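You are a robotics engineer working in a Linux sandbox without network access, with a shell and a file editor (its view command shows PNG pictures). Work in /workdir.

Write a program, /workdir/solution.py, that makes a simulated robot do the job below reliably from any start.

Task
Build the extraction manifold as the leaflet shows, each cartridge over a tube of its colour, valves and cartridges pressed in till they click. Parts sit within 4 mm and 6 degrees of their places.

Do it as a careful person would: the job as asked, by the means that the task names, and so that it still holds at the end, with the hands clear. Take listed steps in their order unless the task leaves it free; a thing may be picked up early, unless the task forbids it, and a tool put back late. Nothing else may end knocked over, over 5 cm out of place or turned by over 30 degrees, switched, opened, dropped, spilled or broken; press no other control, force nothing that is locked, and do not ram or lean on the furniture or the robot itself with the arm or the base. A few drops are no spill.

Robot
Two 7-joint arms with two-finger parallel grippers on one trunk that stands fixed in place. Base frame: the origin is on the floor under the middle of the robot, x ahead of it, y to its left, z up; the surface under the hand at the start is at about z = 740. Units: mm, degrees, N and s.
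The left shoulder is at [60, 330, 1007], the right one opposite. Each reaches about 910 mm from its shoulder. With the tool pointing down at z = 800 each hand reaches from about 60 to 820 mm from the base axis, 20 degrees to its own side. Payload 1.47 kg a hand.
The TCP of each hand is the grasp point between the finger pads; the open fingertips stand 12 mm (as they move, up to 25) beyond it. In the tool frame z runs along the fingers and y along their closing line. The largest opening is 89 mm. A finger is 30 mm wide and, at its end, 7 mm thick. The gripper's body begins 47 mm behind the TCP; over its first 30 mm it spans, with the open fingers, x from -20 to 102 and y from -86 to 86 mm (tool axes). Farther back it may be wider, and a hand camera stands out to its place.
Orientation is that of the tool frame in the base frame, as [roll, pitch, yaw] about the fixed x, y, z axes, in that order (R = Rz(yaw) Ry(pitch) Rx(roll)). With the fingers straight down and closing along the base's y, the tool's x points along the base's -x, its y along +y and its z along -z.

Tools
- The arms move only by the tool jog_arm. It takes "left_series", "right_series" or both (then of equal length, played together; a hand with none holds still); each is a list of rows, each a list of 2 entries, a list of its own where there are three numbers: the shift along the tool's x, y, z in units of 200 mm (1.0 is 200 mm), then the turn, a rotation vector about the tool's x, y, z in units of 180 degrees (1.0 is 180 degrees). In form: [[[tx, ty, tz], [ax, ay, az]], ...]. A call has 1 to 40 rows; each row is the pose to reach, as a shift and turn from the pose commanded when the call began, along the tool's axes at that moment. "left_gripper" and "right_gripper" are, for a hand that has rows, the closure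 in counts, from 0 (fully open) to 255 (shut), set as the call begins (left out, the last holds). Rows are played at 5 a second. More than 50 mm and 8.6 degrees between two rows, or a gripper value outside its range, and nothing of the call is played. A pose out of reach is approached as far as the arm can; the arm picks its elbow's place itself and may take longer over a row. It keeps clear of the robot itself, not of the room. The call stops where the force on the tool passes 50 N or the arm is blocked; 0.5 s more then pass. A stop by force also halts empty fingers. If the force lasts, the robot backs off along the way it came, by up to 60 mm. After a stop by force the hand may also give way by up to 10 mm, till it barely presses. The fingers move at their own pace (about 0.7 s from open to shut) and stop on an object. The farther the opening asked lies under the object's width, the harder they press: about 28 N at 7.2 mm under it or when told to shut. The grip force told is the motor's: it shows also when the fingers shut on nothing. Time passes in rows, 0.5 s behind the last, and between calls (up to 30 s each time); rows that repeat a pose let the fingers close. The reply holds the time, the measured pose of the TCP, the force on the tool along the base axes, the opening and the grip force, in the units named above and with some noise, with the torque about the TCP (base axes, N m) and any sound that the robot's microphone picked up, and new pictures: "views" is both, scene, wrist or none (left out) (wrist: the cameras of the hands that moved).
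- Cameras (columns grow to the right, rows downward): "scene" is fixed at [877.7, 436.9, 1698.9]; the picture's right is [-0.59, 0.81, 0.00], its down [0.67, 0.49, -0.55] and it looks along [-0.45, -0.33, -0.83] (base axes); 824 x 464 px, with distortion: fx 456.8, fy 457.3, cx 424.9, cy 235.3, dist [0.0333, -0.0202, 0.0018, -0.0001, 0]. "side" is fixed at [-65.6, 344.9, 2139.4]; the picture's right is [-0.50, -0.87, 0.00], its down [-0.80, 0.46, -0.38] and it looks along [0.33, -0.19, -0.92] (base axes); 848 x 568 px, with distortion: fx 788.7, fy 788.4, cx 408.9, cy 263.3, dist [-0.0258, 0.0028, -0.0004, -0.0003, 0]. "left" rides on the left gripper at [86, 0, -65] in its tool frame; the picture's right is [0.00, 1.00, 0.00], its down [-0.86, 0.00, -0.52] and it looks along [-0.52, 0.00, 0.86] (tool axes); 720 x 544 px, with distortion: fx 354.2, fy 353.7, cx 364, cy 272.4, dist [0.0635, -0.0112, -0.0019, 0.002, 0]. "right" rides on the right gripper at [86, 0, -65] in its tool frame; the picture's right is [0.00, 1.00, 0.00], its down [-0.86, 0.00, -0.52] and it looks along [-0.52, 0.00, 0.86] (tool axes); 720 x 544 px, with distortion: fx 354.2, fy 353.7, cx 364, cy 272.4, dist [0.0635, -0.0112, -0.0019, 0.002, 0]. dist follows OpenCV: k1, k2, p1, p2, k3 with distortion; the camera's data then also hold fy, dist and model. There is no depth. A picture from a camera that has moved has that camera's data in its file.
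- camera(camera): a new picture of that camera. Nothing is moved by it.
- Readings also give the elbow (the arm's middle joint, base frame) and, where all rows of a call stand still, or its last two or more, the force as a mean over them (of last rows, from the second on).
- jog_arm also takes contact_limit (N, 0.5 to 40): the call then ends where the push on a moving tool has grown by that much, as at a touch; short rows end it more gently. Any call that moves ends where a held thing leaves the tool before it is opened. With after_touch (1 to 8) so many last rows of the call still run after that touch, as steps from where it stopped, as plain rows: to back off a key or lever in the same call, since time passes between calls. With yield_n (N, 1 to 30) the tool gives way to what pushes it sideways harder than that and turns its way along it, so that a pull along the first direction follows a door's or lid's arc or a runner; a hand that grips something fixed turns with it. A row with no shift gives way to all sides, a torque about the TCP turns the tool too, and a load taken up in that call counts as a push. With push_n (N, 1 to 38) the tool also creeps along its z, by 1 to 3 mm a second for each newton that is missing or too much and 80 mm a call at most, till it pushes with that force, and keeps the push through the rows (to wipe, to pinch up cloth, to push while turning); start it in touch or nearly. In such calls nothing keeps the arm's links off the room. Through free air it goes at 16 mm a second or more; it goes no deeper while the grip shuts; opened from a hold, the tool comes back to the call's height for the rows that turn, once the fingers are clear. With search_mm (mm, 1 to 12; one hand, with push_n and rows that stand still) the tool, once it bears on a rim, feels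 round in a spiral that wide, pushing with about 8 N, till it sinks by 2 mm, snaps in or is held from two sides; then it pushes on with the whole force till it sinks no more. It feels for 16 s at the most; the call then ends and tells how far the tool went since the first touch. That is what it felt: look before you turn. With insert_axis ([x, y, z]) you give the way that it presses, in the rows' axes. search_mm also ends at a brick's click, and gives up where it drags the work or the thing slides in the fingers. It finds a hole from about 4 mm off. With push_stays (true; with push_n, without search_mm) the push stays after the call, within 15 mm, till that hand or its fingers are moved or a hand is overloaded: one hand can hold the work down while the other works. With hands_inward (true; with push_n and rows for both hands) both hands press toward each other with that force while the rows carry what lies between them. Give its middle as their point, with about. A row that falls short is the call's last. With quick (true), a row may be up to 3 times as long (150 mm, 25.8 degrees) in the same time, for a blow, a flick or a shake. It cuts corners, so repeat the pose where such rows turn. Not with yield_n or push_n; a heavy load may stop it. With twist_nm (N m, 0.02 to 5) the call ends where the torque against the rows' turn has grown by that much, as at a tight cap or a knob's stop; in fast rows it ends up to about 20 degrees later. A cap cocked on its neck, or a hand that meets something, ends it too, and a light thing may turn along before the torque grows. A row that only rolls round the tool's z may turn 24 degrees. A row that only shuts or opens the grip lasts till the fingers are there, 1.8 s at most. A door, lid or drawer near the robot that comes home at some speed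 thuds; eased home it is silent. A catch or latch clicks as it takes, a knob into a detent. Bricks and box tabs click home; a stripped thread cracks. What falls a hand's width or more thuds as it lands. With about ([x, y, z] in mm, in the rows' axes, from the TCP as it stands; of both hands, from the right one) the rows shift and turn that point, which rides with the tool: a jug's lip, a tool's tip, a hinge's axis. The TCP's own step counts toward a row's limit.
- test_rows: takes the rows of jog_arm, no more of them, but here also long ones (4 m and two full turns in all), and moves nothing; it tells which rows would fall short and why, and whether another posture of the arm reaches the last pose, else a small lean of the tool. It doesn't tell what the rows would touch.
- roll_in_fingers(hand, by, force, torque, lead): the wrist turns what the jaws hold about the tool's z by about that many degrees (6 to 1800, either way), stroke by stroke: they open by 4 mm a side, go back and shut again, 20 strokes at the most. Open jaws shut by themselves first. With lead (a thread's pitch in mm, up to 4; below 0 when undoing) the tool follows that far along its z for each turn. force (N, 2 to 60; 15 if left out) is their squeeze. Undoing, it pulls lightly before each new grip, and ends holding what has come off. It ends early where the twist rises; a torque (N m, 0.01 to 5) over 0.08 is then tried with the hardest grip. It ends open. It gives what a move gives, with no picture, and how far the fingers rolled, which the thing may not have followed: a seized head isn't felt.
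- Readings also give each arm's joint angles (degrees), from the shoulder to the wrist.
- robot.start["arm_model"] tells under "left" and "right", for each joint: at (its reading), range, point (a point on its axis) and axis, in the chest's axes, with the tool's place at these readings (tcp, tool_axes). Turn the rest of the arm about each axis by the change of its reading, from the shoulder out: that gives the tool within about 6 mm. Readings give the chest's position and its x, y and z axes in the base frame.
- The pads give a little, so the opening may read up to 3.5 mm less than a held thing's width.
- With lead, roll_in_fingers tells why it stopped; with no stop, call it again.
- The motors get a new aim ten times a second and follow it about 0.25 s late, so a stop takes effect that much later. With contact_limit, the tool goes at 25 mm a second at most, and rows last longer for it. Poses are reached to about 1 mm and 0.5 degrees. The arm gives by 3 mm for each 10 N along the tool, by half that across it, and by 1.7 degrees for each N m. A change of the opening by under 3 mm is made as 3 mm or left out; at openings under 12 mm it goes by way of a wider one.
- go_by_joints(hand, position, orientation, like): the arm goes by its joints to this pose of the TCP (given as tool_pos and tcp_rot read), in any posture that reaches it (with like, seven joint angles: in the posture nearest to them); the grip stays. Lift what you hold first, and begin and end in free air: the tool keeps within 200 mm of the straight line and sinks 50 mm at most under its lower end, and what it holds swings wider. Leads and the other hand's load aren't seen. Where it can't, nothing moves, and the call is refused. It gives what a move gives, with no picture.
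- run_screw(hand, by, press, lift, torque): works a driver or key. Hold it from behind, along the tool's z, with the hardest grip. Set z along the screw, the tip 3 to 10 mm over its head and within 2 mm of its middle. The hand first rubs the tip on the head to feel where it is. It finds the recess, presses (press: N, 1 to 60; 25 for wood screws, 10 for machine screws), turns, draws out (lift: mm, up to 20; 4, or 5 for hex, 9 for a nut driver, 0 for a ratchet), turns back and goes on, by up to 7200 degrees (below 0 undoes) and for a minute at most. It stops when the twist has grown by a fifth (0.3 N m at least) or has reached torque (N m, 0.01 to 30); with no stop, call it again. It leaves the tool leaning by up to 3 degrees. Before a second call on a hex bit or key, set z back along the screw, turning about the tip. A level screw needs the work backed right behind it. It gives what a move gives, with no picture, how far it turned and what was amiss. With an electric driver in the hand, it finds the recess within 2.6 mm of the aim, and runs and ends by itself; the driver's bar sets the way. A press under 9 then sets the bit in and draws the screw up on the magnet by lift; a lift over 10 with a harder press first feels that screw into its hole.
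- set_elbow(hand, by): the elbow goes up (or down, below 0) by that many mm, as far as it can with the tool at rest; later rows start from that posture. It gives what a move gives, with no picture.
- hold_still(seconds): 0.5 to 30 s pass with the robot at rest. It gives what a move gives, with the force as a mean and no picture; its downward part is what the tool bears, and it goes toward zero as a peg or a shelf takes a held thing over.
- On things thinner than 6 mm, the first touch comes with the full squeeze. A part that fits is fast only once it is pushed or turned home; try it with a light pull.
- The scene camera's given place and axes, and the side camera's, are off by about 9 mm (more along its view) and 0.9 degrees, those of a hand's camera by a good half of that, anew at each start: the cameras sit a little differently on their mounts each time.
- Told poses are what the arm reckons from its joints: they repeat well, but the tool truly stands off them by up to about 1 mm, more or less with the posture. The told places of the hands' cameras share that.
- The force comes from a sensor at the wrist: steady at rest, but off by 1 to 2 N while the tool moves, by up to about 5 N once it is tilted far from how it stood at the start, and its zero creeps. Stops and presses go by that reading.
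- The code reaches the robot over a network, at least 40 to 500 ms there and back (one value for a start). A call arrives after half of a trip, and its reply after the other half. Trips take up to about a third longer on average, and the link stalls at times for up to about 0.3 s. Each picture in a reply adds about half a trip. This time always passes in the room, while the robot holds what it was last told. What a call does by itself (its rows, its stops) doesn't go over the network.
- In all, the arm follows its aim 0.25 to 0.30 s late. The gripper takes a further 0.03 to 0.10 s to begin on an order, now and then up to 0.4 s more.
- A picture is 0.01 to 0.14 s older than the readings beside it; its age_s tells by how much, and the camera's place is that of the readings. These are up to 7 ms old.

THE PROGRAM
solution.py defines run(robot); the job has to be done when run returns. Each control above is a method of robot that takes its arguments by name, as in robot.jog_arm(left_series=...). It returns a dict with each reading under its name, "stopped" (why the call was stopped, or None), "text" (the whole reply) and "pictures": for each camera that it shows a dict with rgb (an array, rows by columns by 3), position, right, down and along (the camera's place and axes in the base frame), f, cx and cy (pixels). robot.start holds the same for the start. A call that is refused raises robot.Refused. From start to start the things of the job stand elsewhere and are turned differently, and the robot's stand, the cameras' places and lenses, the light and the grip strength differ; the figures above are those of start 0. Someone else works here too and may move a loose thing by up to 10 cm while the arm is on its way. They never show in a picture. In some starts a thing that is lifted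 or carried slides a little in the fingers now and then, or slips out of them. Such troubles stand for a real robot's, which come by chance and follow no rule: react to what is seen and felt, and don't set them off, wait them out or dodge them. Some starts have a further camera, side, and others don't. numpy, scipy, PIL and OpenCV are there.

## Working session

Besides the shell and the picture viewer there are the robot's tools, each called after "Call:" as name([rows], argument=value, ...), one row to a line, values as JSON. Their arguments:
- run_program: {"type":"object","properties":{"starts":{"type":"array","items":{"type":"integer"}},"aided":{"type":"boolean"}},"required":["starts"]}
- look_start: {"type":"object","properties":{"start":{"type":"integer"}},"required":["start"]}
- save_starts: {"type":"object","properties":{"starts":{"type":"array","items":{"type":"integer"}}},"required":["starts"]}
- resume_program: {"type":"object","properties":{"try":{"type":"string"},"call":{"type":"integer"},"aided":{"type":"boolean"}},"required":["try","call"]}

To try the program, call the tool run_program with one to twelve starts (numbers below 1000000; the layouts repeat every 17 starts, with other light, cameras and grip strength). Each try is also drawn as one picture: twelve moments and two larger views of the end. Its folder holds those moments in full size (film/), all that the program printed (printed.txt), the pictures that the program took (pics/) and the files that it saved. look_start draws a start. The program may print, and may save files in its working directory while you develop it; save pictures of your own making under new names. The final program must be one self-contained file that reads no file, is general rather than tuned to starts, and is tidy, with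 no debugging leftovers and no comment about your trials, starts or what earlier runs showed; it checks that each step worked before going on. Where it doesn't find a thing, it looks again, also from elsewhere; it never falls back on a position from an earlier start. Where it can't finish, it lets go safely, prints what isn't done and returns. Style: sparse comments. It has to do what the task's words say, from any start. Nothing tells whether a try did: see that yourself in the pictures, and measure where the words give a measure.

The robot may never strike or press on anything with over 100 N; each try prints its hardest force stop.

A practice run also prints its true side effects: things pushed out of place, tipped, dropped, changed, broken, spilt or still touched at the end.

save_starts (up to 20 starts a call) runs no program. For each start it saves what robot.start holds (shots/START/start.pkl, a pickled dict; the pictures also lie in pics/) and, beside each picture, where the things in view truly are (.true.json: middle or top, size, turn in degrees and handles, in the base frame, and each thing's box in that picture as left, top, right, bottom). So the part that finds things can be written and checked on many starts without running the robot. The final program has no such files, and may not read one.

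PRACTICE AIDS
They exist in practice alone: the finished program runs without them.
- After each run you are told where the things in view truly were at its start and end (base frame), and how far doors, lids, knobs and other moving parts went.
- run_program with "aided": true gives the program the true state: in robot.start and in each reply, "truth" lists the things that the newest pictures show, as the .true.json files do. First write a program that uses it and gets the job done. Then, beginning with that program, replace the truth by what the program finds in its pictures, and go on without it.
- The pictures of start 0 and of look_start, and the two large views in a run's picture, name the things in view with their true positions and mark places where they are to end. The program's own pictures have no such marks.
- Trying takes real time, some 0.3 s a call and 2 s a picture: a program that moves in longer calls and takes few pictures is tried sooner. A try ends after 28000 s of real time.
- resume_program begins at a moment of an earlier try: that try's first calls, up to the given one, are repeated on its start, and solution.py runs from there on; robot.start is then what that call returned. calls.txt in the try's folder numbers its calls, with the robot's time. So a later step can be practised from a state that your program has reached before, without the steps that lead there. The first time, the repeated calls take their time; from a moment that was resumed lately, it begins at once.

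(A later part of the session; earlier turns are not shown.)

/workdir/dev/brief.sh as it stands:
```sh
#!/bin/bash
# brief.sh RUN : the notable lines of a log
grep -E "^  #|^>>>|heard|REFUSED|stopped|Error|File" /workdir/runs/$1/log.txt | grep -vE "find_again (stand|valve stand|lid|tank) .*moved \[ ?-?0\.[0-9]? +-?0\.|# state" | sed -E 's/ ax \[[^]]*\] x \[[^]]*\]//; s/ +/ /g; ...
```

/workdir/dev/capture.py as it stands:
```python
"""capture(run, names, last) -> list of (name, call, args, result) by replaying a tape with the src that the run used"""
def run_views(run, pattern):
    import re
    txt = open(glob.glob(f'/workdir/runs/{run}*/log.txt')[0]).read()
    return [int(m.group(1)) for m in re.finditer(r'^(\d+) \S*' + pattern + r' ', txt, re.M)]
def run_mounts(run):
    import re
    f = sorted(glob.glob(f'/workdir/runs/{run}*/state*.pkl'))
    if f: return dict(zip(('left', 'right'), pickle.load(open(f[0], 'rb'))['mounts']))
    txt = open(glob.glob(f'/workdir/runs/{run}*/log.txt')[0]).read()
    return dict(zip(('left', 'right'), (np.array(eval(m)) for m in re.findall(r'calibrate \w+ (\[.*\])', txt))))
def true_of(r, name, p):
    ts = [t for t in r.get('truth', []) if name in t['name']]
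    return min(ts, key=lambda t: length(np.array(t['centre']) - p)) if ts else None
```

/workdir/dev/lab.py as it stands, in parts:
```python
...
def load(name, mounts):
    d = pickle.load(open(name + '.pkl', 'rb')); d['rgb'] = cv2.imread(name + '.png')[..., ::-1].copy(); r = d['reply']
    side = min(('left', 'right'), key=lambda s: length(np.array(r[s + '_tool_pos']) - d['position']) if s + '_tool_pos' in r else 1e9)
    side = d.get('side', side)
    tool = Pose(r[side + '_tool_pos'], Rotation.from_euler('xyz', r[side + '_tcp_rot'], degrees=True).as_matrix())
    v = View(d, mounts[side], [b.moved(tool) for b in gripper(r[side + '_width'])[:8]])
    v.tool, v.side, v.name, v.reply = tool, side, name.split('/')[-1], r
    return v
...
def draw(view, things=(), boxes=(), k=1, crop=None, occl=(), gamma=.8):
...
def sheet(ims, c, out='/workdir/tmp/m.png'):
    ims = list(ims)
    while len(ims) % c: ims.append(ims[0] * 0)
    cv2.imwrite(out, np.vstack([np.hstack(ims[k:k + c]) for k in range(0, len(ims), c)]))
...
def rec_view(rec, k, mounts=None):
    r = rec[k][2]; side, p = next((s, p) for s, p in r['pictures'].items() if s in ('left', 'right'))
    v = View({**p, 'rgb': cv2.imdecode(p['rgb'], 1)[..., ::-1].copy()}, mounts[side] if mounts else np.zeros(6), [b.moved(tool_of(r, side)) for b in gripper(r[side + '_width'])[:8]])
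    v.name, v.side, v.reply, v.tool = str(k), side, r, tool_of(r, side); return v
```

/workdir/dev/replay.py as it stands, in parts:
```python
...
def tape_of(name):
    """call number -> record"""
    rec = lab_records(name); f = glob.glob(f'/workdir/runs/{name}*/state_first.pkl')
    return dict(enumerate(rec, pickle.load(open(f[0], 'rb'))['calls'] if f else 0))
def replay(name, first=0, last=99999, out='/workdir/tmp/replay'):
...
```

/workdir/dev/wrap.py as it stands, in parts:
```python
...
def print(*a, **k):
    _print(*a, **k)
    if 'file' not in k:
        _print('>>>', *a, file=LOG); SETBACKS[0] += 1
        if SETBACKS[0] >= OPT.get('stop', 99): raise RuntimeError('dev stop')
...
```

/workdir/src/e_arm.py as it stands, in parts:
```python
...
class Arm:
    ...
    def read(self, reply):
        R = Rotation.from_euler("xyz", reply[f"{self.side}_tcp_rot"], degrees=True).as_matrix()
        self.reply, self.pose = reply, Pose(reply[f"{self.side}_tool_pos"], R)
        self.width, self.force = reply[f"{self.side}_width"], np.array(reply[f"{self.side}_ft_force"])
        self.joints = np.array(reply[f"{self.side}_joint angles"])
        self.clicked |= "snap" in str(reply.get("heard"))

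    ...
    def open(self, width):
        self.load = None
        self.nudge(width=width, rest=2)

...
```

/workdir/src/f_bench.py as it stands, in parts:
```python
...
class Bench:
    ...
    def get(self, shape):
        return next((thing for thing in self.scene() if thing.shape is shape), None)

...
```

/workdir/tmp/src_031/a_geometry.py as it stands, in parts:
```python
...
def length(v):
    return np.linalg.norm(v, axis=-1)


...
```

```bash
cd /workdir && bash dev/brief.sh 033_start49 260
```

```text
survey valve stand[385, -39]0.81 stand[604, -39]0.93 stand[495, -39]0.87 leaflet[767, 177]0.84 blue cartridge[387, -228]0.94 blue cartridge[454, -101]0.93 red cartridge[341, 105]0.90 red cartridge[682, -5]0.89 yellow cartridge[510, -212]0.89 yellow cartridge[7
find_strays [445.5 689.1 746. ] dir 84 seen 93
grasp_anyhow valve left at [445.5 689.1 766.5] open 40 yaw 0
find_strays [443.3 686.8 746. ] dir 76 seen 102
grasp_anyhow valve left at [443.3 686.8 766.5] open 40 yaw 0
grasp_for valve right final True open 28 yaw -180 lean 0 room 10.0
inspect_rod None
grasp_for valve right final True open 34 yaw 180 lean 0 room 10.0
inspect_rod valve [ 574.7 -285.1 745. ] TRUE err [-0.3 0.9 0. ] yaw -25.0 tilt 90 sup 0.93/189
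grasp_for valve right final True open 34 yaw 180 lean 0 room 10.0
measure_offered valve [ 524.5 -287.2 934.1] TRUE err [ 0.5 -0.2 1.1] yaw 119.0 tilt 45 sup 0.84/164 shift [0.9 0.2 0.2] roll -109 tilt [-0.9 -0.7]
907 plug_in>gauge>travel REFUSED it found no way there; nothing moved
measure_held valve [581.5 389.6 782.5] TRUE err [0.5 0.6 0.5] yaw -99.0 tilt 1 sup 0.85/80 tipshift [-0.2 -0.8 -0. ] roll 17.8 tilt [-0.4 -0.2]
>>> Setback: the left arm found no free way
survey valve stand[385, -39]0.82 stand[604, -39]0.93 stand[495, -39]0.85 leaflet[767, 177]0.85 blue cartridge[388, -229]0.94 blue cartridge[454, -101]0.91 red cartridge[341, 104]0.89 yellow cartridge[510, -212]0.88 red cartridge[682, -5]0.88 yellow cartridge[7
grasp_for valve right final True open 28 yaw -180 lean 0 room 10.0
grasp_for valve right final True open 28 yaw -180 lean 0 room 10.0
inspect_rod valve [ 557.6 -280. 749.5] TRUE err [-0.4 1. 0.5] yaw 35.0 tilt 90 sup 0.93/197
grasp_for valve right final True open 28 yaw -180 lean 0 room 10.0
measure_offered valve [ 503. -289.5 937.6] TRUE err [-0. 0.5 1.6] yaw -12.0 tilt 45 sup 0.80/149 shift [ 1.2 1. -0.5] roll 17 tilt [-0.4 0.1]
measure_held valve [542.5 388.5 782.7] TRUE err [ 0.5 -0.5 -0.3] yaw -79.0 tilt 0 sup 0.85/72 tipshift [-1.3 0.1 -0.1] roll -53.9 tilt [0.2 0. ]
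measure_slide 0.06 yaw -103.0 tilt 0 sup 0.00/0.0
981 plug_in>press>bear l [503.3 175.6 909.1] F [ 5.5 -1.7 14.3] w 11.2 heard: snap stops so far: 1, the hardest at 50 N
press height -0.9 in True click True goal [504.4 175. 909.7]
put ====================valve [501.4 174. 875.6] TRUE err [-0.6 0. 0.6] yaw -108.0 tilt 3 sup 0.00/0.0
measure_seated valve dz 0.6 lean 0.4 roll -8.4 yaw -109.5 err [-0.9 0.1 1. ] yaw -110.0 tilt 0 sup 0.40/324
measure_seated valve dz 3.1 lean 0.3 roll 2.3 yaw -98.8 err [-3.8 -2.7 1.5] yaw -177.0 tilt 1 sup 0.39/308
measure_seated valve dz 4.3 lean 0.7 roll -18.8 yaw -120.0 err [-0.5 0.6 1.5] yaw -120.0 tilt 1 sup 0.58/307
measure_seated valve dz 0.5 lean 0.6 roll -0.4 yaw -101.6 err [-0.1 -0.1 0.9] yaw -102.0 tilt 0 sup 0.41/356
measure_seated valve dz 2.0 lean 4.2 roll -10.5 yaw -111.7 err [0.1 0.5 1.1] yaw -111.0 tilt 4 sup 0.68/358
measure_seated valve dz 0.7 lean 2.4 roll -6.2 yaw -107.3 err [-0.1 0.6 0.8] yaw -108.0 tilt 3 sup 0.46/351
1015 audit>press_top>press>bear l [551. 164.7 916.3] F [ 3.6 -2.8 24.1] w 0.0 heard: snap stops so far: 1, the hardest at 50 N
press height -1.3 in True click True goal [552.3 163.9 917.5]
measure_seated valve dz 0.5 lean 0.5 roll -0.7 yaw -101.6 err [-0.1 -0. 0.9] yaw -102.0 tilt 1 sup 0.42/318
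measure_seated valve dz 3.0 lean 0.2 roll 3.1 yaw -97.8 err [-3.8 -2.2 1.4] yaw -177.0 tilt 0 sup 0.38/312
measure_seated valve dz 0.5 lean 0.4 roll -19.2 yaw -120.1 err [-0.1 -0.2 1.8] yaw -120.0 tilt 0 sup 0.39/310
measure_seated valve dz 0.4 lean 0.4 roll 0.0 yaw -100.9 err [-0.3 0.2 0.8] yaw -101.0 tilt 0 sup 0.42/357
measure_seated valve dz 1.8 lean 2.1 roll 0.9 yaw -100.0 err [-0.6 0.7 1.2] yaw -101.0 tilt 3 sup 0.69/358
measure_seated valve dz 0.5 lean 1.3 roll -0.0 yaw -100.9 err [-0.3 -0.2 0.9] yaw -101.0 tilt 1 sup 0.46/353
measure_seated valve dz 0.5 lean 0.5 roll -0.8 yaw -102.1 err [-0.3 0.1 0.9] yaw -102.0 tilt 1 sup 0.41/323
measure_seated valve dz 3.1 lean 0.4 roll 2.3 yaw -99.0 err [-3.3 -3. 1.4] yaw -177.0 tilt 0 sup 0.38/310
measure_seated valve dz 0.5 lean 0.2 roll -0.0 yaw -101.3 err [-0.2 0. 0.8] yaw -101.0 tilt 0 sup 0.42/318
measure_seated valve dz 0.4 lean 0.4 roll -0.3 yaw -101.6 err [-0.4 -0.4 0.9] yaw -102.0 tilt 0 sup 0.42/357
measure_seated valve dz 1.9 lean 1.9 roll 0.8 yaw -100.5 err [-0.1 0.1 1.3] yaw -101.0 tilt 2 sup 0.68/358
measure_seated valve dz 0.6 lean 1.1 roll -0.4 yaw -101.7 err [-0. 0.4 1. ] yaw -102.0 tilt 1 sup 0.43/353
grasp_anyhow red cartridge right at [682. 34.1 769.6] open 26 yaw 0
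grasp_for red cartridge right final False open 26 yaw 0 lean 15 room 3.8
grasp_anyhow red cartridge right at [682. 34.1 769.6] open 26 yaw 0
grasp_for red cartridge right final False open 26 yaw 0 lean 15 room 3.8
inspect_rod red cartridge [681.8 31.7 750. ] TRUE err [-0.2 1.7 1. ] yaw 89.0 tilt 88 sup 0.92/285
grasp_anyhow red cartridge right at [681.8 34.1 769.6] open 26 yaw 0
grasp_for red cartridge right final False open 26 yaw 0 lean 15 room 3.7
grasp_for red cartridge right final True open 32 yaw -180 lean 0 room 10.0
inspect_rod None
grasp_for red cartridge right final True open 32 yaw -180 lean 0 room 6.0
inspect_rod red cartridge [ 686.7 -183.2 750.2] TRUE err [-0.3 0.8 1.2] yaw 177.0 tilt 88 sup 0.91/290
grasp_for red cartridge right final True open 32 yaw -180 lean 0 room 6.0
measure_offered red cartridge [ 524.6 -289.6 936.7] TRUE err [-0.4 0.4 1.7] yaw 19.0 tilt 43 sup 0.97/177 shift [-0.1 -0.5 -1.2] roll 0 tilt [-1.9 0.1]
measure_held red cartridge [542.4 390.5 801.8] TRUE err [-1.6 0.5 -0.2] yaw 103.0 tilt 0 sup 0.81/123 tipshift [-2.4 -0.3 0. ] roll 0.0 tilt [ 0.3 -0.1]
find_again lid [538.6 213. 857.9] yaw -101.4 TRUE err [ 0.6 0. -0.1] yaw -101.0 tilt 0 sup 0.96/93 moved [ 1. -0.1 -0. ]
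measure_slide 0.08 yaw 103.0 tilt 0 sup 0.00/0.0
1123 plug_in>press>bear l [571.3 253. 969.6] F [ 0.4 -1.6 22.6] w 19.6 heard: snap stops so far: 1, the hardest at 50 N
press height -1.7 in True click True goal [573.8 252.7 971.2]
put ====================red cartridge [571.2 253.2 921.8] TRUE err [-0.8 0.2 0.8] yaw 103.0 tilt 1 sup 0.00/0.0
 File "solution.py", line 2079, in run
 File "solution.py", line 1971, in run
 File "solution.py", line 1945, in build
 File "solution.py", line 1945, in <genexpr>
 File "solution.py", line 2067, in _new_persist
 if isinstance(arg, Step) and len(job.bench.parts) >= OPT.get('upto', 99): raise RuntimeError('dev upto')
RuntimeError: dev upto
```

```bash
cd /workdir && grep -A28 -E "^904 " runs/033_start49/log.txt | cut -c1-170; cat tmp/a6.py; grep -n -E "measure_held|put ====.*valve|measure_offered|measure_slide" runs/031_start49/log.txt | cut -c1-250
```

```text
904 fetch>hand_over r [ 524.5 -359.7  989.6] F [-0.7  1.  -0.1] w 42.8   stops so far: 1, the hardest at 50 N
905 fetch>hand_over l [ 520.7 -237.3  987.1] F [ 0.5 -1.5  2.8] w 12.0   stops so far: 1, the hardest at 50 N
906 fetch>hand_over>park>travel r [ 330.  -540.2 1090. ] F [-0.4 -0.5  0.1] w 42.8   stops so far: 1, the hardest at 50 N
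907 plug_in>gauge>travel REFUSED it found no way there; nothing moved
908 plug_in>gauge>travel>glide l [630.4  71.1 946.4] F [ 0.9 -1.1  2.6] w 12.0   stops so far: 1, the hardest at 50 N
909 plug_in>gauge>travel>glide l [584.2 388.7 934.1] F [ 0.7 -1.4  2. ] w 12.0   stops so far: 1, the hardest at 50 N
910 plug_in>gauge>travel l [585.1 389.9 932.6] F [ 1.1 -1.3  2. ] w 12.0   stops so far: 1, the hardest at 50 N
911 plug_in>gauge>jog l [584.4 389.7 814.5] F [ 0.6 -0.8  1.8] w 12.0   stops so far: 1, the hardest at 50 N
912 plug_in>gauge>feel>jog l [584.6 389.7 790.1] F [ 0.5 -1.3  2. ] w 12.0  touch stops so far: 1, the hardest at 50 N
913 plug_in>gauge l [584.7 389.6 814.8] F [ 1.1 -1.3  2.2] w 12.0   stops so far: 1, the hardest at 50 N
914 plug_in>gauge>look l [584.9 389.1 815.1] F [ 1.  -1.4  2.3] w 12.0 PIC  stops so far: 1, the hardest at 50 N
  # measure_held valve [581.5 389.6 782.5] ax [0.01, 0.0, -1.0] x [-0.99, 0.16, -0.01] TRUE err [0.5 0.6 0.5] yaw -99.0 tilt 1 sup 0.85/80 tipshift [-0.2 -0.8 -0. ] roll 
915 line_up>aim>travel>rise l [583.9 388.8 933.1] F [ 0.4 -0.9  1.6] w 12.0   stops so far: 1, the hardest at 50 N
>>> Setback: the left arm found no free way
916 recover>open r [ 330.  -540.  1089.9] F [-0.7 -0.1  0.2] w 48.8   stops so far: 1, the hardest at 50 N
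917 put_away>tip_down>set_down>travel l [ 552.5 -275.6  925.7] F [ 0.7 -0.4  2.8] w 12.0   stops so far: 1, the hardest at 50 N
918 put_away>tip_down>set_down>jog l [ 552.3 -275.4  812.4] F [ 0.9 -1.   2.7] w 12.0   stops so far: 1, the hardest at 50 N
919 tip_down>set_down>feel>jog l [ 552.5 -275.7  781.8] F [ 0.6 -0.5  3.3] w 12.0  touch stops so far: 1, the hardest at 50 N
920 tip_down>set_down>let_go>open l [ 552.5 -275.7  781.8] F [ 0.7 -0.5  2.7] w 20.8   stops so far: 1, the hardest at 50 N
921 tip_down>set_down>let_go>rise l [ 552.7 -274.1  912.7] F [ 1.  -1.   2.2] w 20.8   stops so far: 1, the hardest at 50 N
922 survey>overview>travel l [ 345.9  435.3 1078.6] F [ 1.  -1.5  2. ] w 20.8   stops so far: 1, the hardest at 50 N
923 survey>overview>look l [ 345.9  435.3 1078.7] F [ 0.4 -1.7  1.7] w 88.3 PIC  stops so far: 1, the hardest at 50 N
924 survey>overview>travel l [ 346.4  134.7 1078.6] F [ 0.8 -2.   2. ] w 88.3   stops so far: 1, the hardest at 50 N
925 survey>overview>look l [ 346.4  134.9 1078.7] F [ 0.8 -2.2  2.1] w 88.3 PIC  stops so far: 1, the hardest at 50 N
926 survey>overview>travel l [ 534.5  135.2 1058.9] F [ 0.9 -0.5  2.2] w 88.3   stops so far: 1, the hardest at 50 N
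927 survey>overview>look l [ 534.3  135.1 1058.9] F [ 0.9 -0.6  2.2] w 88.3 PIC  stops so far: 1, the hardest at 50 N
928 survey>overview>travel l [ 534.   435.1 1059. ] F [ 1.  -0.1  2.2] w 88.3   stops so far: 1, the hardest at 50 N
929 survey>overview>look l [ 534.   435.3 1058.9] F [ 1.  -0.1  2.2] w 88.3 PIC  stops so far: 1, the hardest at 50 N
930 survey>overview>park>travel l [ 330.1  540.6 1090.1] F [ 0.8 -1.9  1.7] w 88.3   stops so far: 1, the hardest at 50 N
exec(open('/workdir/dev/replay.py').read())
_travel=Arm.travel
def travel(self,goal):
    try: _travel(self,goal)
    except Setback:
        print('FAILED',self.side,self.pose.p,self.joints,'goal',goal.p,goal.R.round(2).tolist())
        for q in self.chain.postures(goal):
            print('  q',q)
            for level in (40,90,150,220):
                a=self.chain.solve(self.pose+level*Z,self.joints); b=self.chain.solve(goal+level*Z,q)
                print('     ',level,a,b, a is not None and b is not None and [self.sweeps_free(*p) for p in ((self.joints,a),(a,b),(b,q))])
        print('other',self.other.pose.p, 'goal room',clearance(goal(self.skin()),self.obstacles(),50).min())
        raise EndOfTape
Arm.travel=travel
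job=replay(sys.argv[1],int(sys.argv[2]),int(sys.argv[3]))
337:  # measure_offered valve [ 482.4 -285.3  933.6] ax [-0.01, -0.7, -0.72] x [-0.9, 0.32, -0.29] TRUE err [-0.6 -0.3  1.6] yaw -125.0 tilt 45 sup 0.80/155 shift [1.8 1.3 0. ] roll 115 tilt [-1.   0.9]
351:  # measure_held valve [541.  391.1 782. ] ax [-0.01, 0.01, -1.0] x [-0.97, 0.23, 0.01] TRUE err [ 1.  -0.9  0. ] yaw -104.0 tilt 1 sup 0.88/79 tipshift [-0.4  0.5 -0.1] roll -8.3 tilt [0.8 0.2]
356:  # measure_slide 2.16 yaw -113.0 tilt 0 sup 0.00/0.0
362:  # measure_held valve [541.  390.5 782.5] ax [0.0, -0.01, -1.0] x [-0.92, 0.39, -0.0] TRUE err [ 1.  -0.5 -0.5] yaw -113.0 tilt 0 sup 0.85/74 tipshift [-0.5 -0.1 -0.1] roll 2.8 tilt [0.5 0.2]
411:  # measure_offered valve [ 485.9 -286.9  934. ] ax [0.01, -0.7, -0.71] x [0.79, 0.44, -0.42] TRUE err [-0.1  0.1  1. ] yaw 137.0 tilt 45 sup 0.79/148 shift [ 4.3 -1.7  1. ] roll -127 tilt [-0.3 -0.8]
425:  # measure_held valve [541.3 390.6 782.6] ax [-0.0, -0.0, -1.0] x [-0.98, 0.2, 0.0] TRUE err [ 0.3 -0.4 -0.4] yaw -102.0 tilt 0 sup 0.92/78 tipshift [-0.2 -0.1 -0.1] roll -10.0 tilt [ 0.3 -0.3]
430:  # measure_slide 0.22 yaw -102.0 tilt 0 sup 0.00/0.0
450:  # put ====================valve [569.  254.8 875.9] ax [0.0, 0.0, -1.0] x [-0.98, 0.2, 0.0] TRUE err [-0.  -0.2  0.9] yaw -110.0 tilt 1 sup 0.00/0.0
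475:  # measure_offered valve [ 483.4 -285.7  933.9] ax [-0.01, -0.7, -0.71] x [-0.89, 0.34, -0.32] TRUE err [0.4 0.3 0.9] yaw -127.0 tilt 45 sup 0.86/151 shift [ 2.8  2.3 -0.1] roll 117 tilt [-0.2  0.4]
490:  # measure_held valve [541.1 390.6 782.2] ax [-0.01, 0.0, -1.0] x [-0.98, 0.21, 0.01] TRUE err [ 0.1 -0.4  0.2] yaw -102.0 tilt 0 sup 0.88/77 tipshift [-0.3  0.2 -0. ] roll 11.1 tilt [-0. -0.]
496:  # measure_slide 0.35 yaw -101.0 tilt 0 sup 0.00/0.0
512:  # put ====================valve [559.8 209.5 875.9] ax [0.0, 0.0, -1.0] x [-0.98, 0.19, -0.0] TRUE err [0.8 0.5 0.9] yaw -97.0 tilt 2 sup 0.00/0.0
533:  # measure_offered valve [ 465.2 -293.2  940.1] ax [0.01, -0.72, -0.69] x [0.29, -0.66, 0.69] TRUE err [ 0.2 -0.2  1.1] yaw 13.0 tilt 46 sup 0.87/143 shift [ 4.2  2.3 -0.5] roll -17 tilt [ 1.  -0.5]
584:  # measure_offered valve [ 463.9 -289.   938.3] ax [-0.0, -0.7, -0.71] x [-0.13, -0.71, 0.7] TRUE err [-0.1 -0.   1.3] yaw -6.0 tilt 45 sup 0.75/154 shift [ 0.9  2.2 -0.8] roll 8 tilt [-0.4  0.2]
599:  # measure_held valve [542.5 390.7 782.1] ax [-0.01, 0.0, -1.0] x [-0.98, 0.21, 0.01] TRUE err [ 0.5 -0.3  0.1] yaw -101.0 tilt 0 sup 0.84/75 tipshift [-1.6 -0.4 -0.1] roll 10.5 tilt [ 0.1 -0.2]
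645:  # measure_offered valve [ 463.8 -290.4  937.6] ax [0.0, -0.7, -0.71] x [-0.2, -0.7, 0.69] TRUE err [-0.2 -0.4  0.6] yaw -8.0 tilt 45 sup 0.77/147 shift [1.1 0.4 0.4] roll 12 tilt [-0.5 -0. ]
660:  # measure_held valve [541.6 390.1 782.7] ax [-0.01, 0.01, -1.0] x [-0.98, 0.19, 0.01] TRUE err [ 0.6  0.1 -0.3] yaw -102.0 tilt 1 sup 0.86/87 tipshift [-1.2  0.2 -0.1] roll -20.3 tilt [ 0.4 -0.2]
667:  # measure_slide 0.21 yaw -102.0 tilt 0 sup 0.00/0.0
685:  # put ====================valve [548.8 164.5 875.8] ax [0.0, 0.0, -1.0] x [-0.98, 0.2, -0.0] TRUE err [-0.2  0.5  0.8] yaw -102.0 tilt 3 sup 0.00/0.0
706:  # measure_offered valve [ 462.6 -285.   934.1] ax [-0.01, -0.7, -0.71] x [-0.9, 0.33, -0.3] TRUE err [-0.4 -0.   1.1] yaw -126.0 tilt 45 sup 0.82/160 shift [ 1.1  1.8 -0.9] roll 116 tilt [-0.5  0.8]
721:  # measure_held valve [542.1 390.8 782. ] ax [-0.0, 0.01, -1.0] x [-0.98, 0.21, 0.0] TRUE err [ 1.1 -0.2 -0. ] yaw -103.0 tilt 0 sup 0.88/83 tipshift [-0.8  0.7 -0.1] roll -19.4 tilt [ 0.4 -0.2]
726:  # measure_slide 0.16 yaw -102.0 tilt 0 sup 0.00/0.0
744:  # put ====================valve [520.4 264.3 876.1] ax [0.0, 0.0, -1.0] x [-0.98, 0.2, -0.0] TRUE err [-0.6 -0.7  1.1] yaw -105.0 tilt 3 sup 0.00/0.0
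```

```bash
cd /workdir && cat dev/replay.py; grep -E "audit>check" runs/033_start49/log.txt | grep PIC | cut -c1-120
```

```text
"""exec this, then job = replay(RUN, first_state_call or None, last_call): replays a tape offline with the current src."""
import os, sys, glob
exec(open('/workdir/dev/lab.py').read()); lab_records = records
def tape_of(name):
    """call number -> record"""
    rec = lab_records(name); f = glob.glob(f'/workdir/runs/{name}*/state_first.pkl')
    return dict(enumerate(rec, pickle.load(open(f[0], 'rb'))['calls'] if f else 0))
def replay(name, first=0, last=99999, out='/workdir/tmp/replay'):
    global REPLAY
    os.makedirs(out, exist_ok=True); os.chdir(out); REPLAY = None
    if 'Recorder' not in globals(): exec(open('/workdir/dev/wrap.py').read(), globals())
    T = tape_of(name); CALLS[0] = first; STATE.clear()
    if first: STATE.update(pickle.load(open((glob.glob(f'/workdir/runs/{name}*/state{first}.pkl') + glob.glob(f'/workdir/runs/{name}*/state_first.pkl'))[0], 'rb')))
    tape = [T[k] for k in sorted(T) if first <= k <= last]
    tape[0] = ('start', {}, {**T[min(T)][2], **tape[0][2]})
    job = Job(Recorder(None, tape, '/dev/null'))
    try: job.build()
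    except EndOfTape: pass
    except Exception: traceback.print_exc()
    os.chdir('/workdir'); job.M = {a.side: a.mount for a in job.arms}; job.T = T; return job
exec(open('/workdir/dev/capture.py').read())
988 audit>check>views_of>look l [514.9 208.6 953.4] F [ 0.6 -1.5  1.9] w 88.3 PIC  stops so far: 1, the hardest at 50 N
990 audit>check>views_of>look l [519.2 228.1 953.1] F [ 0.5 -1.6  2. ] w 88.3 PIC  stops so far: 1, the hardest at 50 N
992 audit>check>views_of>look l [418.  242.1 927.5] F [ 0.7 -0.3  2.5] w 88.3 PIC  stops so far: 1, the hardest at 50 N
994 audit>check>views_of>look l [523.3 202.8 953.4] F [ 0.3 -1.2  1.9] w 88.3 PIC  stops so far: 1, the hardest at 50 N
1038 audit>check>views_of>look l [514.9 208.5 952.8] F [ 0.6 -1.1  1.9] w 88.3 PIC  stops so far: 1, the hardest at 50 N
1040 audit>check>views_of>look l [520.  227.3 953. ] F [ 0.5 -1.3  2. ] w 88.3 PIC  stops so far: 1, the hardest at 50 N
1042 audit>check>views_of>look l [418.6 242.  927.8] F [ 0.6 -0.5  2.3] w 88.3 PIC  stops so far: 1, the hardest at 50 N
1044 audit>check>views_of>look l [523.9 201.9 952.7] F [ 0.3 -1.4  1.8] w 88.3 PIC  stops so far: 1, the hardest at 50 N
1054 audit>check>views_of>look l [515.8 207.8 952.8] F [ 0.5 -1.1  1.8] w 88.3 PIC  stops so far: 1, the hardest at 50 N
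1056 audit>check>views_of>look l [520.4 226.5 953. ] F [ 0.7 -1.   2.3] w 88.3 PIC  stops so far: 1, the hardest at 50 N
1058 audit>check>views_of>look l [418.8 241.1 927.5] F [ 0.7 -0.4  2.7] w 88.3 PIC  stops so far: 1, the hardest at 50 N
1060 audit>check>views_of>look l [523.4 201.5 952.6] F [ 0.7 -1.   1.8] w 88.3 PIC  stops so far: 1, the hardest at 50 N
```

```bash
cd /workdir && cat dev/capture.py | head -40; cat tmp/a3.py; cat > tmp/c1.py <<'E'
exec(open('/workdir/dev/replay.py').read())
for run in ('031_start49','032_start49','033_start49'):
    T=tape_of(run); last=None
    for k in sorted(T):
        r=T[k][2]
        if isinstance(r,str): continue
        for t in r.get('truth',[]):
            if 'valve' in t['name'] and length(np.array(t['centre'])-(560,211,876))<7:
                s=(t['centre'],t['yaw'],t['tilt'])
                if s!=last: print(run,k,s,r['left_tool_pos'],r['left_width']); last=s
    if run[:3]=='033':
        M=dict(zip(('left','right'),pickle.load(open('/workdir/runs/033_start49/state_first.pkl','rb'))['mounts']))
        sheet([draw(rec_view(T,k,M),k=2,crop=((538,213,870),640)) for k in (988,990,992,994)],2)
    del T
E
python3 tmp/c1.py
```

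```text
"""capture(run, names, last) -> list of (name, call, args, result) by replaying a tape with the src that the run used"""
def run_views(run, pattern):
    import re
    txt = open(glob.glob(f'/workdir/runs/{run}*/log.txt')[0]).read()
    return [int(m.group(1)) for m in re.finditer(r'^(\d+) \S*' + pattern + r' ', txt, re.M)]
def run_mounts(run):
    import re
    f = sorted(glob.glob(f'/workdir/runs/{run}*/state*.pkl'))
    if f: return dict(zip(('left', 'right'), pickle.load(open(f[0], 'rb'))['mounts']))
    txt = open(glob.glob(f'/workdir/runs/{run}*/log.txt')[0]).read()
    return dict(zip(('left', 'right'), (np.array(eval(m)) for m in re.findall(r'calibrate \w+ (\[.*\])', txt))))
def true_of(r, name, p):
    ts = [t for t in r.get('truth', []) if name in t['name']]
    return min(ts, key=lambda t: length(np.array(t['centre']) - p)) if ts else None
exec(open('/workdir/dev/replay.py').read())
run,name,a,b=sys.argv[1:5]; T=tape_of(run); last=None
for k in range(int(a),int(b)+1):
    if k not in T or isinstance(T[k][2],str): continue
    r=T[k][2]
    now=[(tuple(t['centre']),t['yaw'],t['tilt']) for t in r.get('truth',[]) if name in t['name']]
    if last is not None and now!=last: print(k,T[k][0][:4],r['time'],[n for n in now if n not in last],'w',r['left_width'],r['right_width'],r['left_grip_force'],r['right_grip_force'],r.get('heard') or '')
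    last=now
031_start49 403 ([560.0, 209.0, 882.0], -100.0, 1) [566.4, 209.1, 915.6] 11.5
031_start49 404 ([558.0, 210.0, 882.0], -100.0, 1) [565.0, 209.0, 915.7] 11.5
031_start49 405 ([558.0, 210.0, 881.0], -100.0, 1) [564.5, 209.1, 914.8] 11.5
031_start49 406 ([558.0, 210.0, 880.0], -100.0, 1) [564.6, 209.3, 914.3] 11.5
031_start49 408 ([558.0, 210.0, 879.0], -100.0, 1) [564.8, 209.3, 913.1] 11.5
031_start49 409 ([558.0, 210.0, 878.0], -100.0, 1) [564.8, 209.3, 912.1] 11.5
031_start49 410 ([558.0, 210.0, 875.0], -99.0, 1) [564.7, 209.5, 909.1] 11.5
031_start49 411 ([559.0, 209.0, 875.0], -99.0, 0) [565.9, 208.8, 908.8] 11.5
031_start49 412 ([559.0, 209.0, 875.0], -98.0, 2) [566.4, 209.0, 908.7] 11.5
031_start49 413 ([559.0, 209.0, 875.0], -97.0, 2) [566.4, 208.9, 908.8] 11.5
031_start49 550 ([559.0, 209.0, 875.0], -98.0, 2) [549.4, 165.0, 915.8] 12.0
031_start49 554 ([559.0, 209.0, 875.0], -98.0, 1) [549.4, 165.4, 914.0] 12.0
031_start49 561 ([559.0, 209.0, 875.0], -97.0, 1) [551.0, 164.4, 907.8] 12.0
032_start49 725 ([562.0, 212.0, 877.0], -178.0, 1) [329.8, 540.1, 1089.9] 88.8
032_start49 823 ([562.0, 213.0, 877.0], -177.0, 1) [509.3, 218.7, 913.8] 11.2
033_start49 831 ([562.0, 212.0, 877.0], -177.0, 1) [509.2, 219.0, 946.9] 18.0
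033_start49 998 ([562.0, 212.0, 877.0], -177.0, 0) [570.2, 253.4, 909.4] 12.0
033_start49 1034 ([562.0, 211.0, 877.0], -177.0, 0) [505.8, 172.9, 909.1] 12.0
033_start49 1048 ([562.0, 212.0, 877.0], -177.0, 0) [553.1, 163.0, 909.0] 12.0
033_start49 1050 ([561.0, 212.0, 877.0], -177.0, 0) [552.6, 163.4, 908.9] 12.0
```

```bash
cd /workdir && timeout 500 python3 tmp/a6.py 033_start49 831 917 2>&1 | tail -30 | cut -c1-250
```

```text
FAILED left [583.9 388.8 933.1] [ -19.1   12.8   13.9  107.1   -3.9   60.4 -174.9] goal [505.3 173.9 946.8] [[-0.99, -0.11, -0.01], [-0.11, 0.99, 0.0], [0.01, 0.0, -1.0]]
  q [  19.4    1.9    0.   118.1   -0.1   60.4 -154. ]
      40 None [  19.4    0.     0.   113.5   -0.1   66.8 -154. ] False
      90 None [  19.4   -1.1    0.   106.6   -0.1   74.9 -154. ] False
      150 None [  19.4   -0.7    0.    96.3   -0.1   84.8 -154.1] False
      220 None [  19.4    2.7    0.    80.6   -0.1   97.1 -154.1] False
  q [  -5.4    2.1   25.   118.1   -1.1   60.4 -153.2]
      40 None [  -5.6    0.    25.   113.5   -0.1   66.8 -154. ] False
      90 None [  -5.9   -1.2   25.   106.6    0.4   74.9 -154.5] False
      150 None [  -5.8   -0.7   25.    96.3    0.2   84.8 -154.3] False
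      220 None [  -4.5    3.    25.    80.5   -1.4   97.1 -153.1] False
  q [  44.1    2.1  -25.   118.1    0.9   60.4 -154.8]
      40 None [  44.4    0.   -25.   113.5   -0.1   66.8 -154. ] False
      90 None [  44.6   -1.2  -25.   106.6   -0.6   74.9 -153.6] False
      150 None [  44.6   -0.7  -25.    96.3   -0.4   84.8 -153.8] False
      220 None [  43.2    3.   -25.    80.5    1.2   97.1 -155.1] False
  q [ -29.9    2.9   50.   118.1   -2.7   60.5 -152.1]
      40 None [ -30.6    0.    50.   113.5   -0.2   66.8 -154. ] False
      90 None [ -31.3   -1.7   50.   106.6    1.3   74.9 -155.1] False
      150 None [ -31.2   -1.    50.    96.3    0.7   84.8 -154.7] False
      220 None [ -27.7    4.2   50.    80.5   -3.3   97.2 -151.6] False
  q [  68.6    2.9  -50.   118.1    2.4   60.5 -156. ]
      40 None [  69.4    0.   -50.   113.5   -0.1   66.8 -154.1] False
      90 None [  70.1   -1.7  -50.   106.6   -1.5   74.9 -153. ] False
      150 None [  69.9   -1.   -50.    96.3   -0.9   84.8 -153.4] False
      220 None [  66.5    4.2  -50.    80.5    3.1   97.2 -156.5] False
other [ 330.1 -540.  1089.9] goal room 28.99992911219796
```

View /workdir/tmp/m.png

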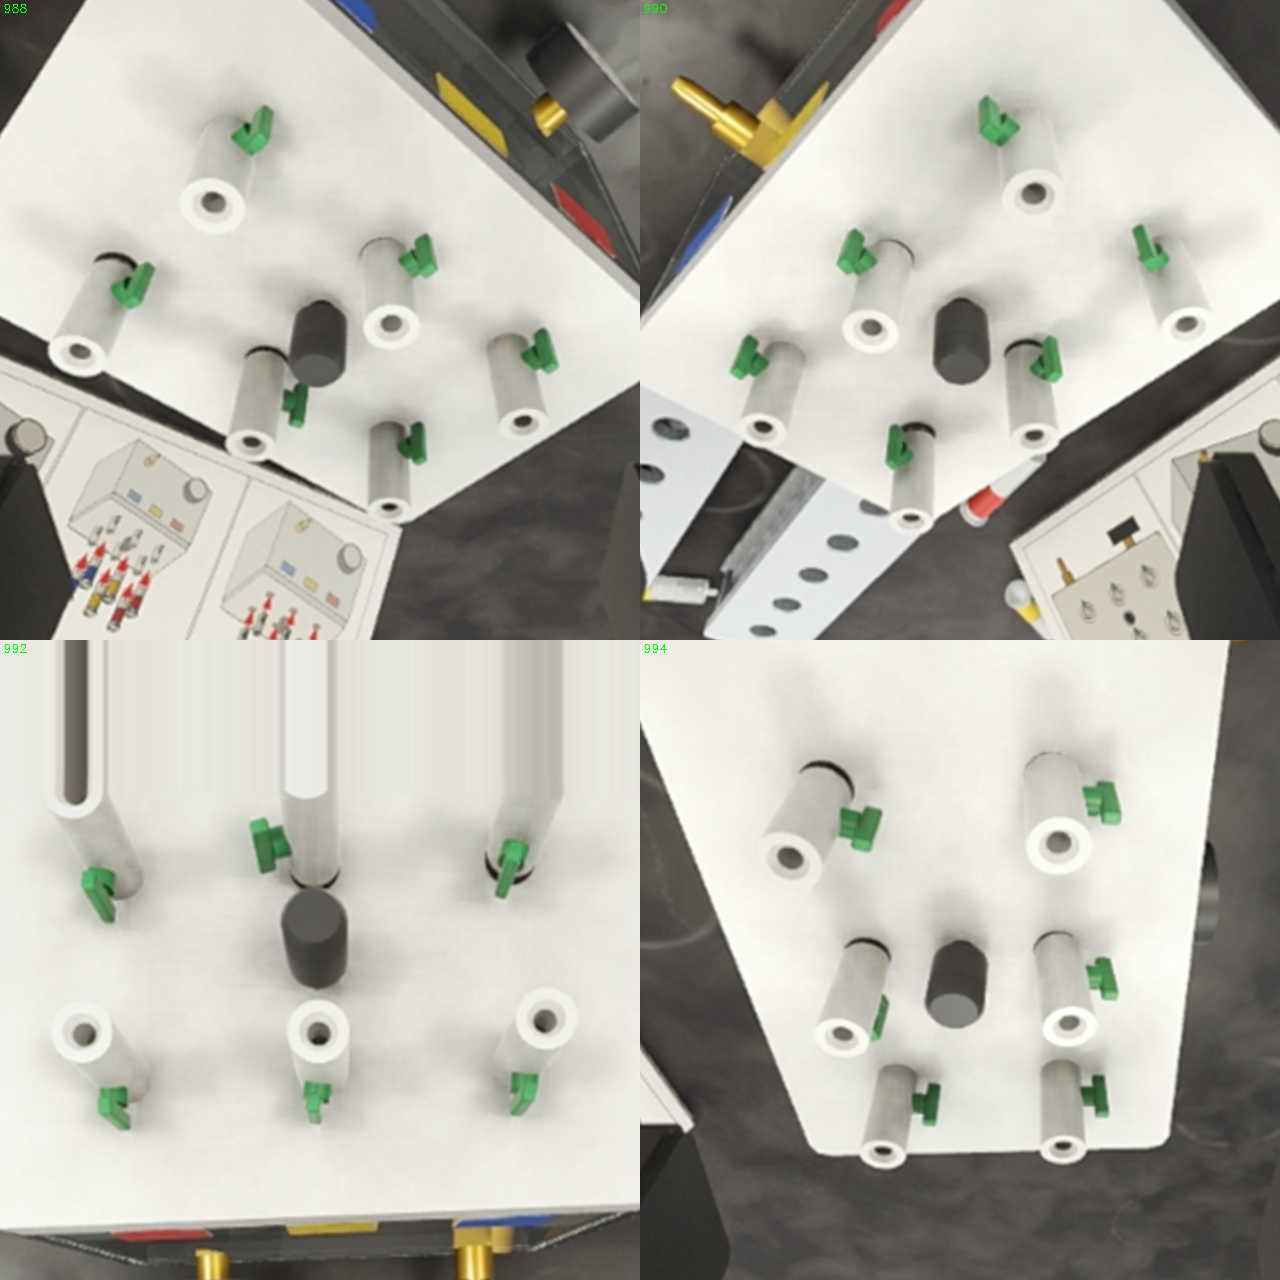

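```bash
cd /workdir && ls runs/031_start49; grep -E "^(40[0-9]|41[0-4]|5[3-6][0-9]) " runs/031_start49/log.txt | cut -c1-130 | head -5;  grep -E "^(55[0-9]|56[0-9]|6[01][0-9]) " runs/031_start49/log.txt | cut -c1-130; python3 tmp/a3.py 031_start49 valve 560 726 | cut -c1-200 | head -30
```

```text
calls.txt
film
film.png
log.txt
pics
printed.txt
rec.pkl
rec00202.pkl
rec00461.pkl
rec00686.pkl
solution.py
state107.pkl
state127.pkl
state147.pkl
state167.pkl
state187.pkl
state193.pkl
state217.pkl
state235.pkl
state363.pkl
state415.pkl
state563.pkl
state612.pkl
state67.pkl
state725.pkl
state87.pkl
400 plug_in>line_up>aim>travel l [565.8 208.2 962.6] F [-0.1 -0.4  1.1] w 11.5   stops so far: 2, the hardest at 50 N
401 plug_in>line_up>aim>look l [565.8 208.8 962.8] F [-0.1 -0.4  1. ] w 11.5 PIC  stops so far: 2, the hardest at 50 N
402 plug_in>press>jog l [565.7 210.  921.9] F [ 0.1 -0.5  1.2] w 11.5   stops so far: 2, the hardest at 50 N
403 plug_in>press>feel>jog l [566.4 209.1 915.6] F [ 0.  -0.4  1.8] w 11.5  touch stops so far: 2, the hardest at 50 N
404 plug_in>press>bear l [565.  209.  915.7] F [ 1.2 -0.5  3.8] w 11.5   stops so far: 2, the hardest at 50 N
550 plug_in>press>bear l [549.4 165.  915.8] F [ 2.6 -1.7  3.5] w 12.0   stops so far: 2, the hardest at 50 N
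551 plug_in>press>bear l [549.5 165.  915.3] F [ 1.4 -2.   6.7] w 12.0   stops so far: 2, the hardest at 50 N
552 plug_in>press>bear l [549.6 165.1 914.6] F [ 1.6 -1.1  9.6] w 12.0   stops so far: 2, the hardest at 50 N
553 plug_in>press>bear l [549.3 165.4 914.1] F [ 1.7 -1.  12.2] w 12.0   stops so far: 2, the hardest at 50 N
554 plug_in>press>bear l [549.4 165.4 914. ] F [ 0.7  0.2 15.3] w 12.0   stops so far: 2, the hardest at 50 N
555 plug_in>press>bear l [549.2 165.3 912.8] F [-0.5  0.3 17.8] w 12.0   stops so far: 2, the hardest at 50 N
556 plug_in>press>bear l [548.9 165.4 912.5] F [ 0.3  0.  21. ] w 12.0   stops so far: 2, the hardest at 50 N
557 plug_in>press>bear l [549.  165.6 912.2] F [-0.7  0.4 23.8] w 12.0   stops so far: 2, the hardest at 50 N
558 plug_in>press>bear l [549.5 164.8 907.7] F [ 1.3 -0.7 21.2] w 12.0   heard: snap stops so far: 2, the hardest at 50 N
559 plug_in>press>bear l [550.3 165.1 907.6] F [-1.6  0.5 14.3] w 12.0   stops so far: 2, the hardest at 50 N
560 plug_in>press>bear l [550.3 164.8 907.6] F [-3.4  0.2 10.9] w 12.0   stops so far: 2, the hardest at 50 N
561 plug_in>press>bear l [551.  164.4 907.8] F [-2.2 -0.5  6.2] w 12.0   stops so far: 2, the hardest at 50 N
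562 plug_in>let_go>open l [550.8 164.4 907.8] F [-0.2 -1.2  1.8] w 18.8   stops so far: 2, the hardest at 50 N
563 plug_in>let_go>rise l [551.2 165.1 945.1] F [-0.4 -1.   1.5] w 18.8   stops so far: 2, the hardest at 50 N
564 inspect_rod>views_of>park>travel l [ 330.1  539.9 1090.5] F [-0.1 -0.6  1.8] w 18.8   stops so far: 2, the hardest at 50 N
565 fetch>inspect_rod>views_of>travel r [342.6 153.5 926.1] F [-1.1  0.1 -0.3] w 35.5   stops so far: 2, the hardest at 50 N
566 fetch>inspect_rod>views_of>look r [342.2 153.6 926.6] F [-1.4  0.1 -0.4] w 88.3 PIC  stops so far: 2, the hardest at 50 N
567 fetch>inspect_rod>views_of>travel r [282.3  51.4 900.7] F [-1.2  0.2 -0.6] w 88.3   stops so far: 2, the hardest at 50 N
568 fetch>inspect_rod>views_of>look r [282.3  51.5 900.7] F [-1.3  0.1 -0.6] w 88.3 PIC  stops so far: 2, the hardest at 50 N
569 fetch>pick>travel r [370.3 198.9 908.2] F [-1.3 -0.2 -0.4] w 88.3   stops so far: 2, the hardest at 50 N
600 plug_in>press>bear l [523.2 263.6 914.7] F [ 1.8 -2.5  7.7] w 12.0   stops so far: 2, the hardest at 50 N
601 plug_in>press>bear l [523.1 263.8 914.5] F [ 1.5 -1.5 10. ] w 12.0   stops so far: 2, the hardest at 50 N
602 plug_in>press>bear l [523.2 263.6 914.1] F [ 2.  -1.  12.4] w 12.0   stops so far: 2, the hardest at 50 N
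603 plug_in>press>bear l [522.9 263.5 913.7] F [ 1.2 -1.8 16.1] w 12.0   stops so far: 2, the hardest at 50 N
604 plug_in>press>bear l [522.5 263.9 912.2] F [ 0.4 -1.6 18.7] w 12.0   stops so far: 2, the hardest at 50 N
605 plug_in>press>bear l [522.1 264.  911.9] F [-0.7 -0.6 21.1] w 12.0   stops so far: 2, the hardest at 50 N
606 plug_in>press>bear l [522.4 264.1 911.4] F [-2.3  0.6 24.5] w 12.0   stops so far: 2, the hardest at 50 N
607 plug_in>press>bear l [522.9 263.6 907.2] F [ 1.2 -1.6 20.4] w 12.0   heard: snap stops so far: 2, the hardest at 50 N
608 plug_in>press>bear l [523.8 263.5 907.1] F [-2.9 -0.5 15.5] w 12.0   stops so far: 2, the hardest at 50 N
609 plug_in>press>bear l [524.4 263.6 907.1] F [-3.2 -0.7  9.9] w 12.0   stops so far: 2, the hardest at 50 N
610 plug_in>press>bear l [524.4 263.5 907.1] F [-2.  -0.7  6.1] w 12.0   stops so far: 2, the hardest at 50 N
611 plug_in>let_go>open l [524.4 263.5 907.1] F [ 0.2 -0.1  1.6] w 18.8   stops so far: 2, the hardest at 50 N
612 plug_in>let_go>rise l [525.  263.3 945.1] F [ 0.1 -0.6  1.5] w 18.8   stops so far: 2, the hardest at 50 N
613 inspect_rod>views_of>park>travel l [ 329.7  540.1 1089.6] F [ 0.3 -0.8  1.9] w 18.8   stops so far: 2, the hardest at 50 N
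614 fetch>inspect_rod>views_of>travel r [448.8 -28.3 930.7] F [-0.9  0.1 -0.2] w 38.9   stops so far: 2, the hardest at 50 N
615 fetch>inspect_rod>views_of>look r [449.  -28.6 930.8] F [-1.   0.1 -0.1] w 88.8 PIC  stops so far: 2, the hardest at 50 N
616 fetch>inspect_rod>views_of>travel r [444.7 -62.5 931. ] F [-1.2  0.2 -0.1] w 88.8   stops so far: 2, the hardest at 50 N
617 fetch>inspect_rod>views_of>look r [444.6 -62.5 931.1] F [-1.2  0.3 -0.1] w 88.8 PIC  stops so far: 2, the hardest at 50 N
618 fetch>pick>travel r [433.9 -42.8 910.8] F [-2.  -0.1 -0.3] w 88.8   stops so far: 2, the hardest at 50 N
619 fetch>pick>jog r [433.9 -43.  879.1] F [-1.6  0.   0. ] w 44.9   stops so far: 2, the hardest at 50 N
561 jog_ 1378.1 [((559.0, 209.0, 875.0), -97.0, 1), ((549.0, 164.0, 875.0), -102.0, 3)] w 12.0 35.5 27.8 0.1 
573 jog_ 1409.2 [((366.0, 187.0, 746.0), -26.0, 90)] w 18.8 15.1 0.1 28.2 
574 jog_ 1411.9 [((366.0, 186.0, 887.0), -26.0, 90)] w 18.8 15.1 0.0 27.7 
575 go_b 1414.6 [((462.0, -285.0, 933.0), -127.0, 45)] w 18.8 15.1 0.1 28.2 
576 go_b 1418.2 [((463.0, -285.0, 933.0), -126.0, 45)] w 18.8 15.1 0.0 27.7 
583 jog_ 1437.0 [((463.0, -285.0, 933.0), -127.0, 45)] w 12.0 15.1 28.1 28.3 
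586 jog_ 1440.8 [((462.0, -256.0, 961.0), -127.0, 45)] w 12.0 38.9 28.3 0.0 
587 go_b 1444.7 [((462.0, -257.0, 961.0), -127.0, 45)] w 12.0 38.9 27.6 0.1 
588 go_b 1447.8 [((542.0, 391.0, 941.0), -103.0, 0)] w 12.0 38.9 28.2 0.1 
589 go_b 1449.5 [((541.0, 391.0, 901.0), -103.0, 0)] w 12.0 38.9 28.0 0.1 
590 jog_ 1451.1 [((542.0, 391.0, 781.0), -103.0, 0)] w 12.0 38.9 28.4 0.1 
591 jog_ 1454.6 [((542.0, 391.0, 758.0), -103.0, 0)] w 12.0 38.9 27.7 0.0 
592 jog_ 1455.4 [((541.0, 391.0, 782.0), -103.0, 0)] w 12.0 38.9 27.5 0.0 
594 jog_ 1459.4 [((541.0, 392.0, 902.0), -103.0, 0)] w 12.0 38.9 28.2 0.0 
595 go_b 1461.5 [((519.0, 266.0, 914.0), -102.0, 0)] w 12.0 38.9 27.8 0.0 
596 jog_ 1463.1 [((519.0, 265.0, 914.0), -102.0, 0)] w 12.0 38.9 27.8 0.1 
597 jog_ 1464.7 [((519.0, 264.0, 888.0), -102.0, 0)] w 12.0 38.9 28.2 0.1 
598 jog_ 1467.1 [((520.0, 264.0, 882.0), -103.0, 2), ((549.0, 164.0, 875.0), -102.0, 2)] w 12.0 38.9 27.6 0.1 
599 jog_ 1468.1 [((567.0, 255.0, 875.0), -110.0, 1), ((519.0, 265.0, 882.0), -103.0, 3), ((549.0, 165.0, 875.0), -102.0, 2)] w 12.0 38.9 27.9 0.0 
600 jog_ 1469.2 [((519.0, 265.0, 881.0), -103.0, 3)] w 12.0 38.9 27.5 0.1 
602 jog_ 1471.2 [((519.0, 265.0, 880.0), -103.0, 4)] w 12.0 38.9 27.9 0.0 
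603 jog_ 1472.2 [((567.0, 255.0, 875.0), -110.0, 0)] w 12.0 38.9 27.8 0.0 
604 jog_ 1473.2 [((519.0, 265.0, 879.0), -103.0, 5)] w 12.0 38.9 27.6 0.1 
605 jog_ 1474.2 [((519.0, 265.0, 878.0), -103.0, 5)] w 12.0 38.9 28.5 0.1 
606 jog_ 1475.2 [((519.0, 265.0, 878.0), -104.0, 5)] w 12.0 38.9 28.0 0.0 
607 jog_ 1476.2 [((519.0, 265.0, 875.0), -104.0, 5)] w 12.0 38.9 27.9 0.0 snap
608 jog_ 1477.2 [((520.0, 265.0, 875.0), -105.0, 3)] w 12.0 38.9 27.8 0.1 
609 jog_ 1478.2 [((568.0, 255.0, 875.0), -110.0, 0)] w 12.0 38.9 27.8 0.0 
610 jog_ 1479.2 [((521.0, 265.0, 875.0), -105.0, 3), ((550.0, 165.0, 875.0), -102.0, 2)] w 12.0 38.9 27.8 0.1 
622 jog_ 1533.4 [((434.0, -44.0, 748.0), 147.0, 90)] w 18.8 34.8 0.0 28.2 
```

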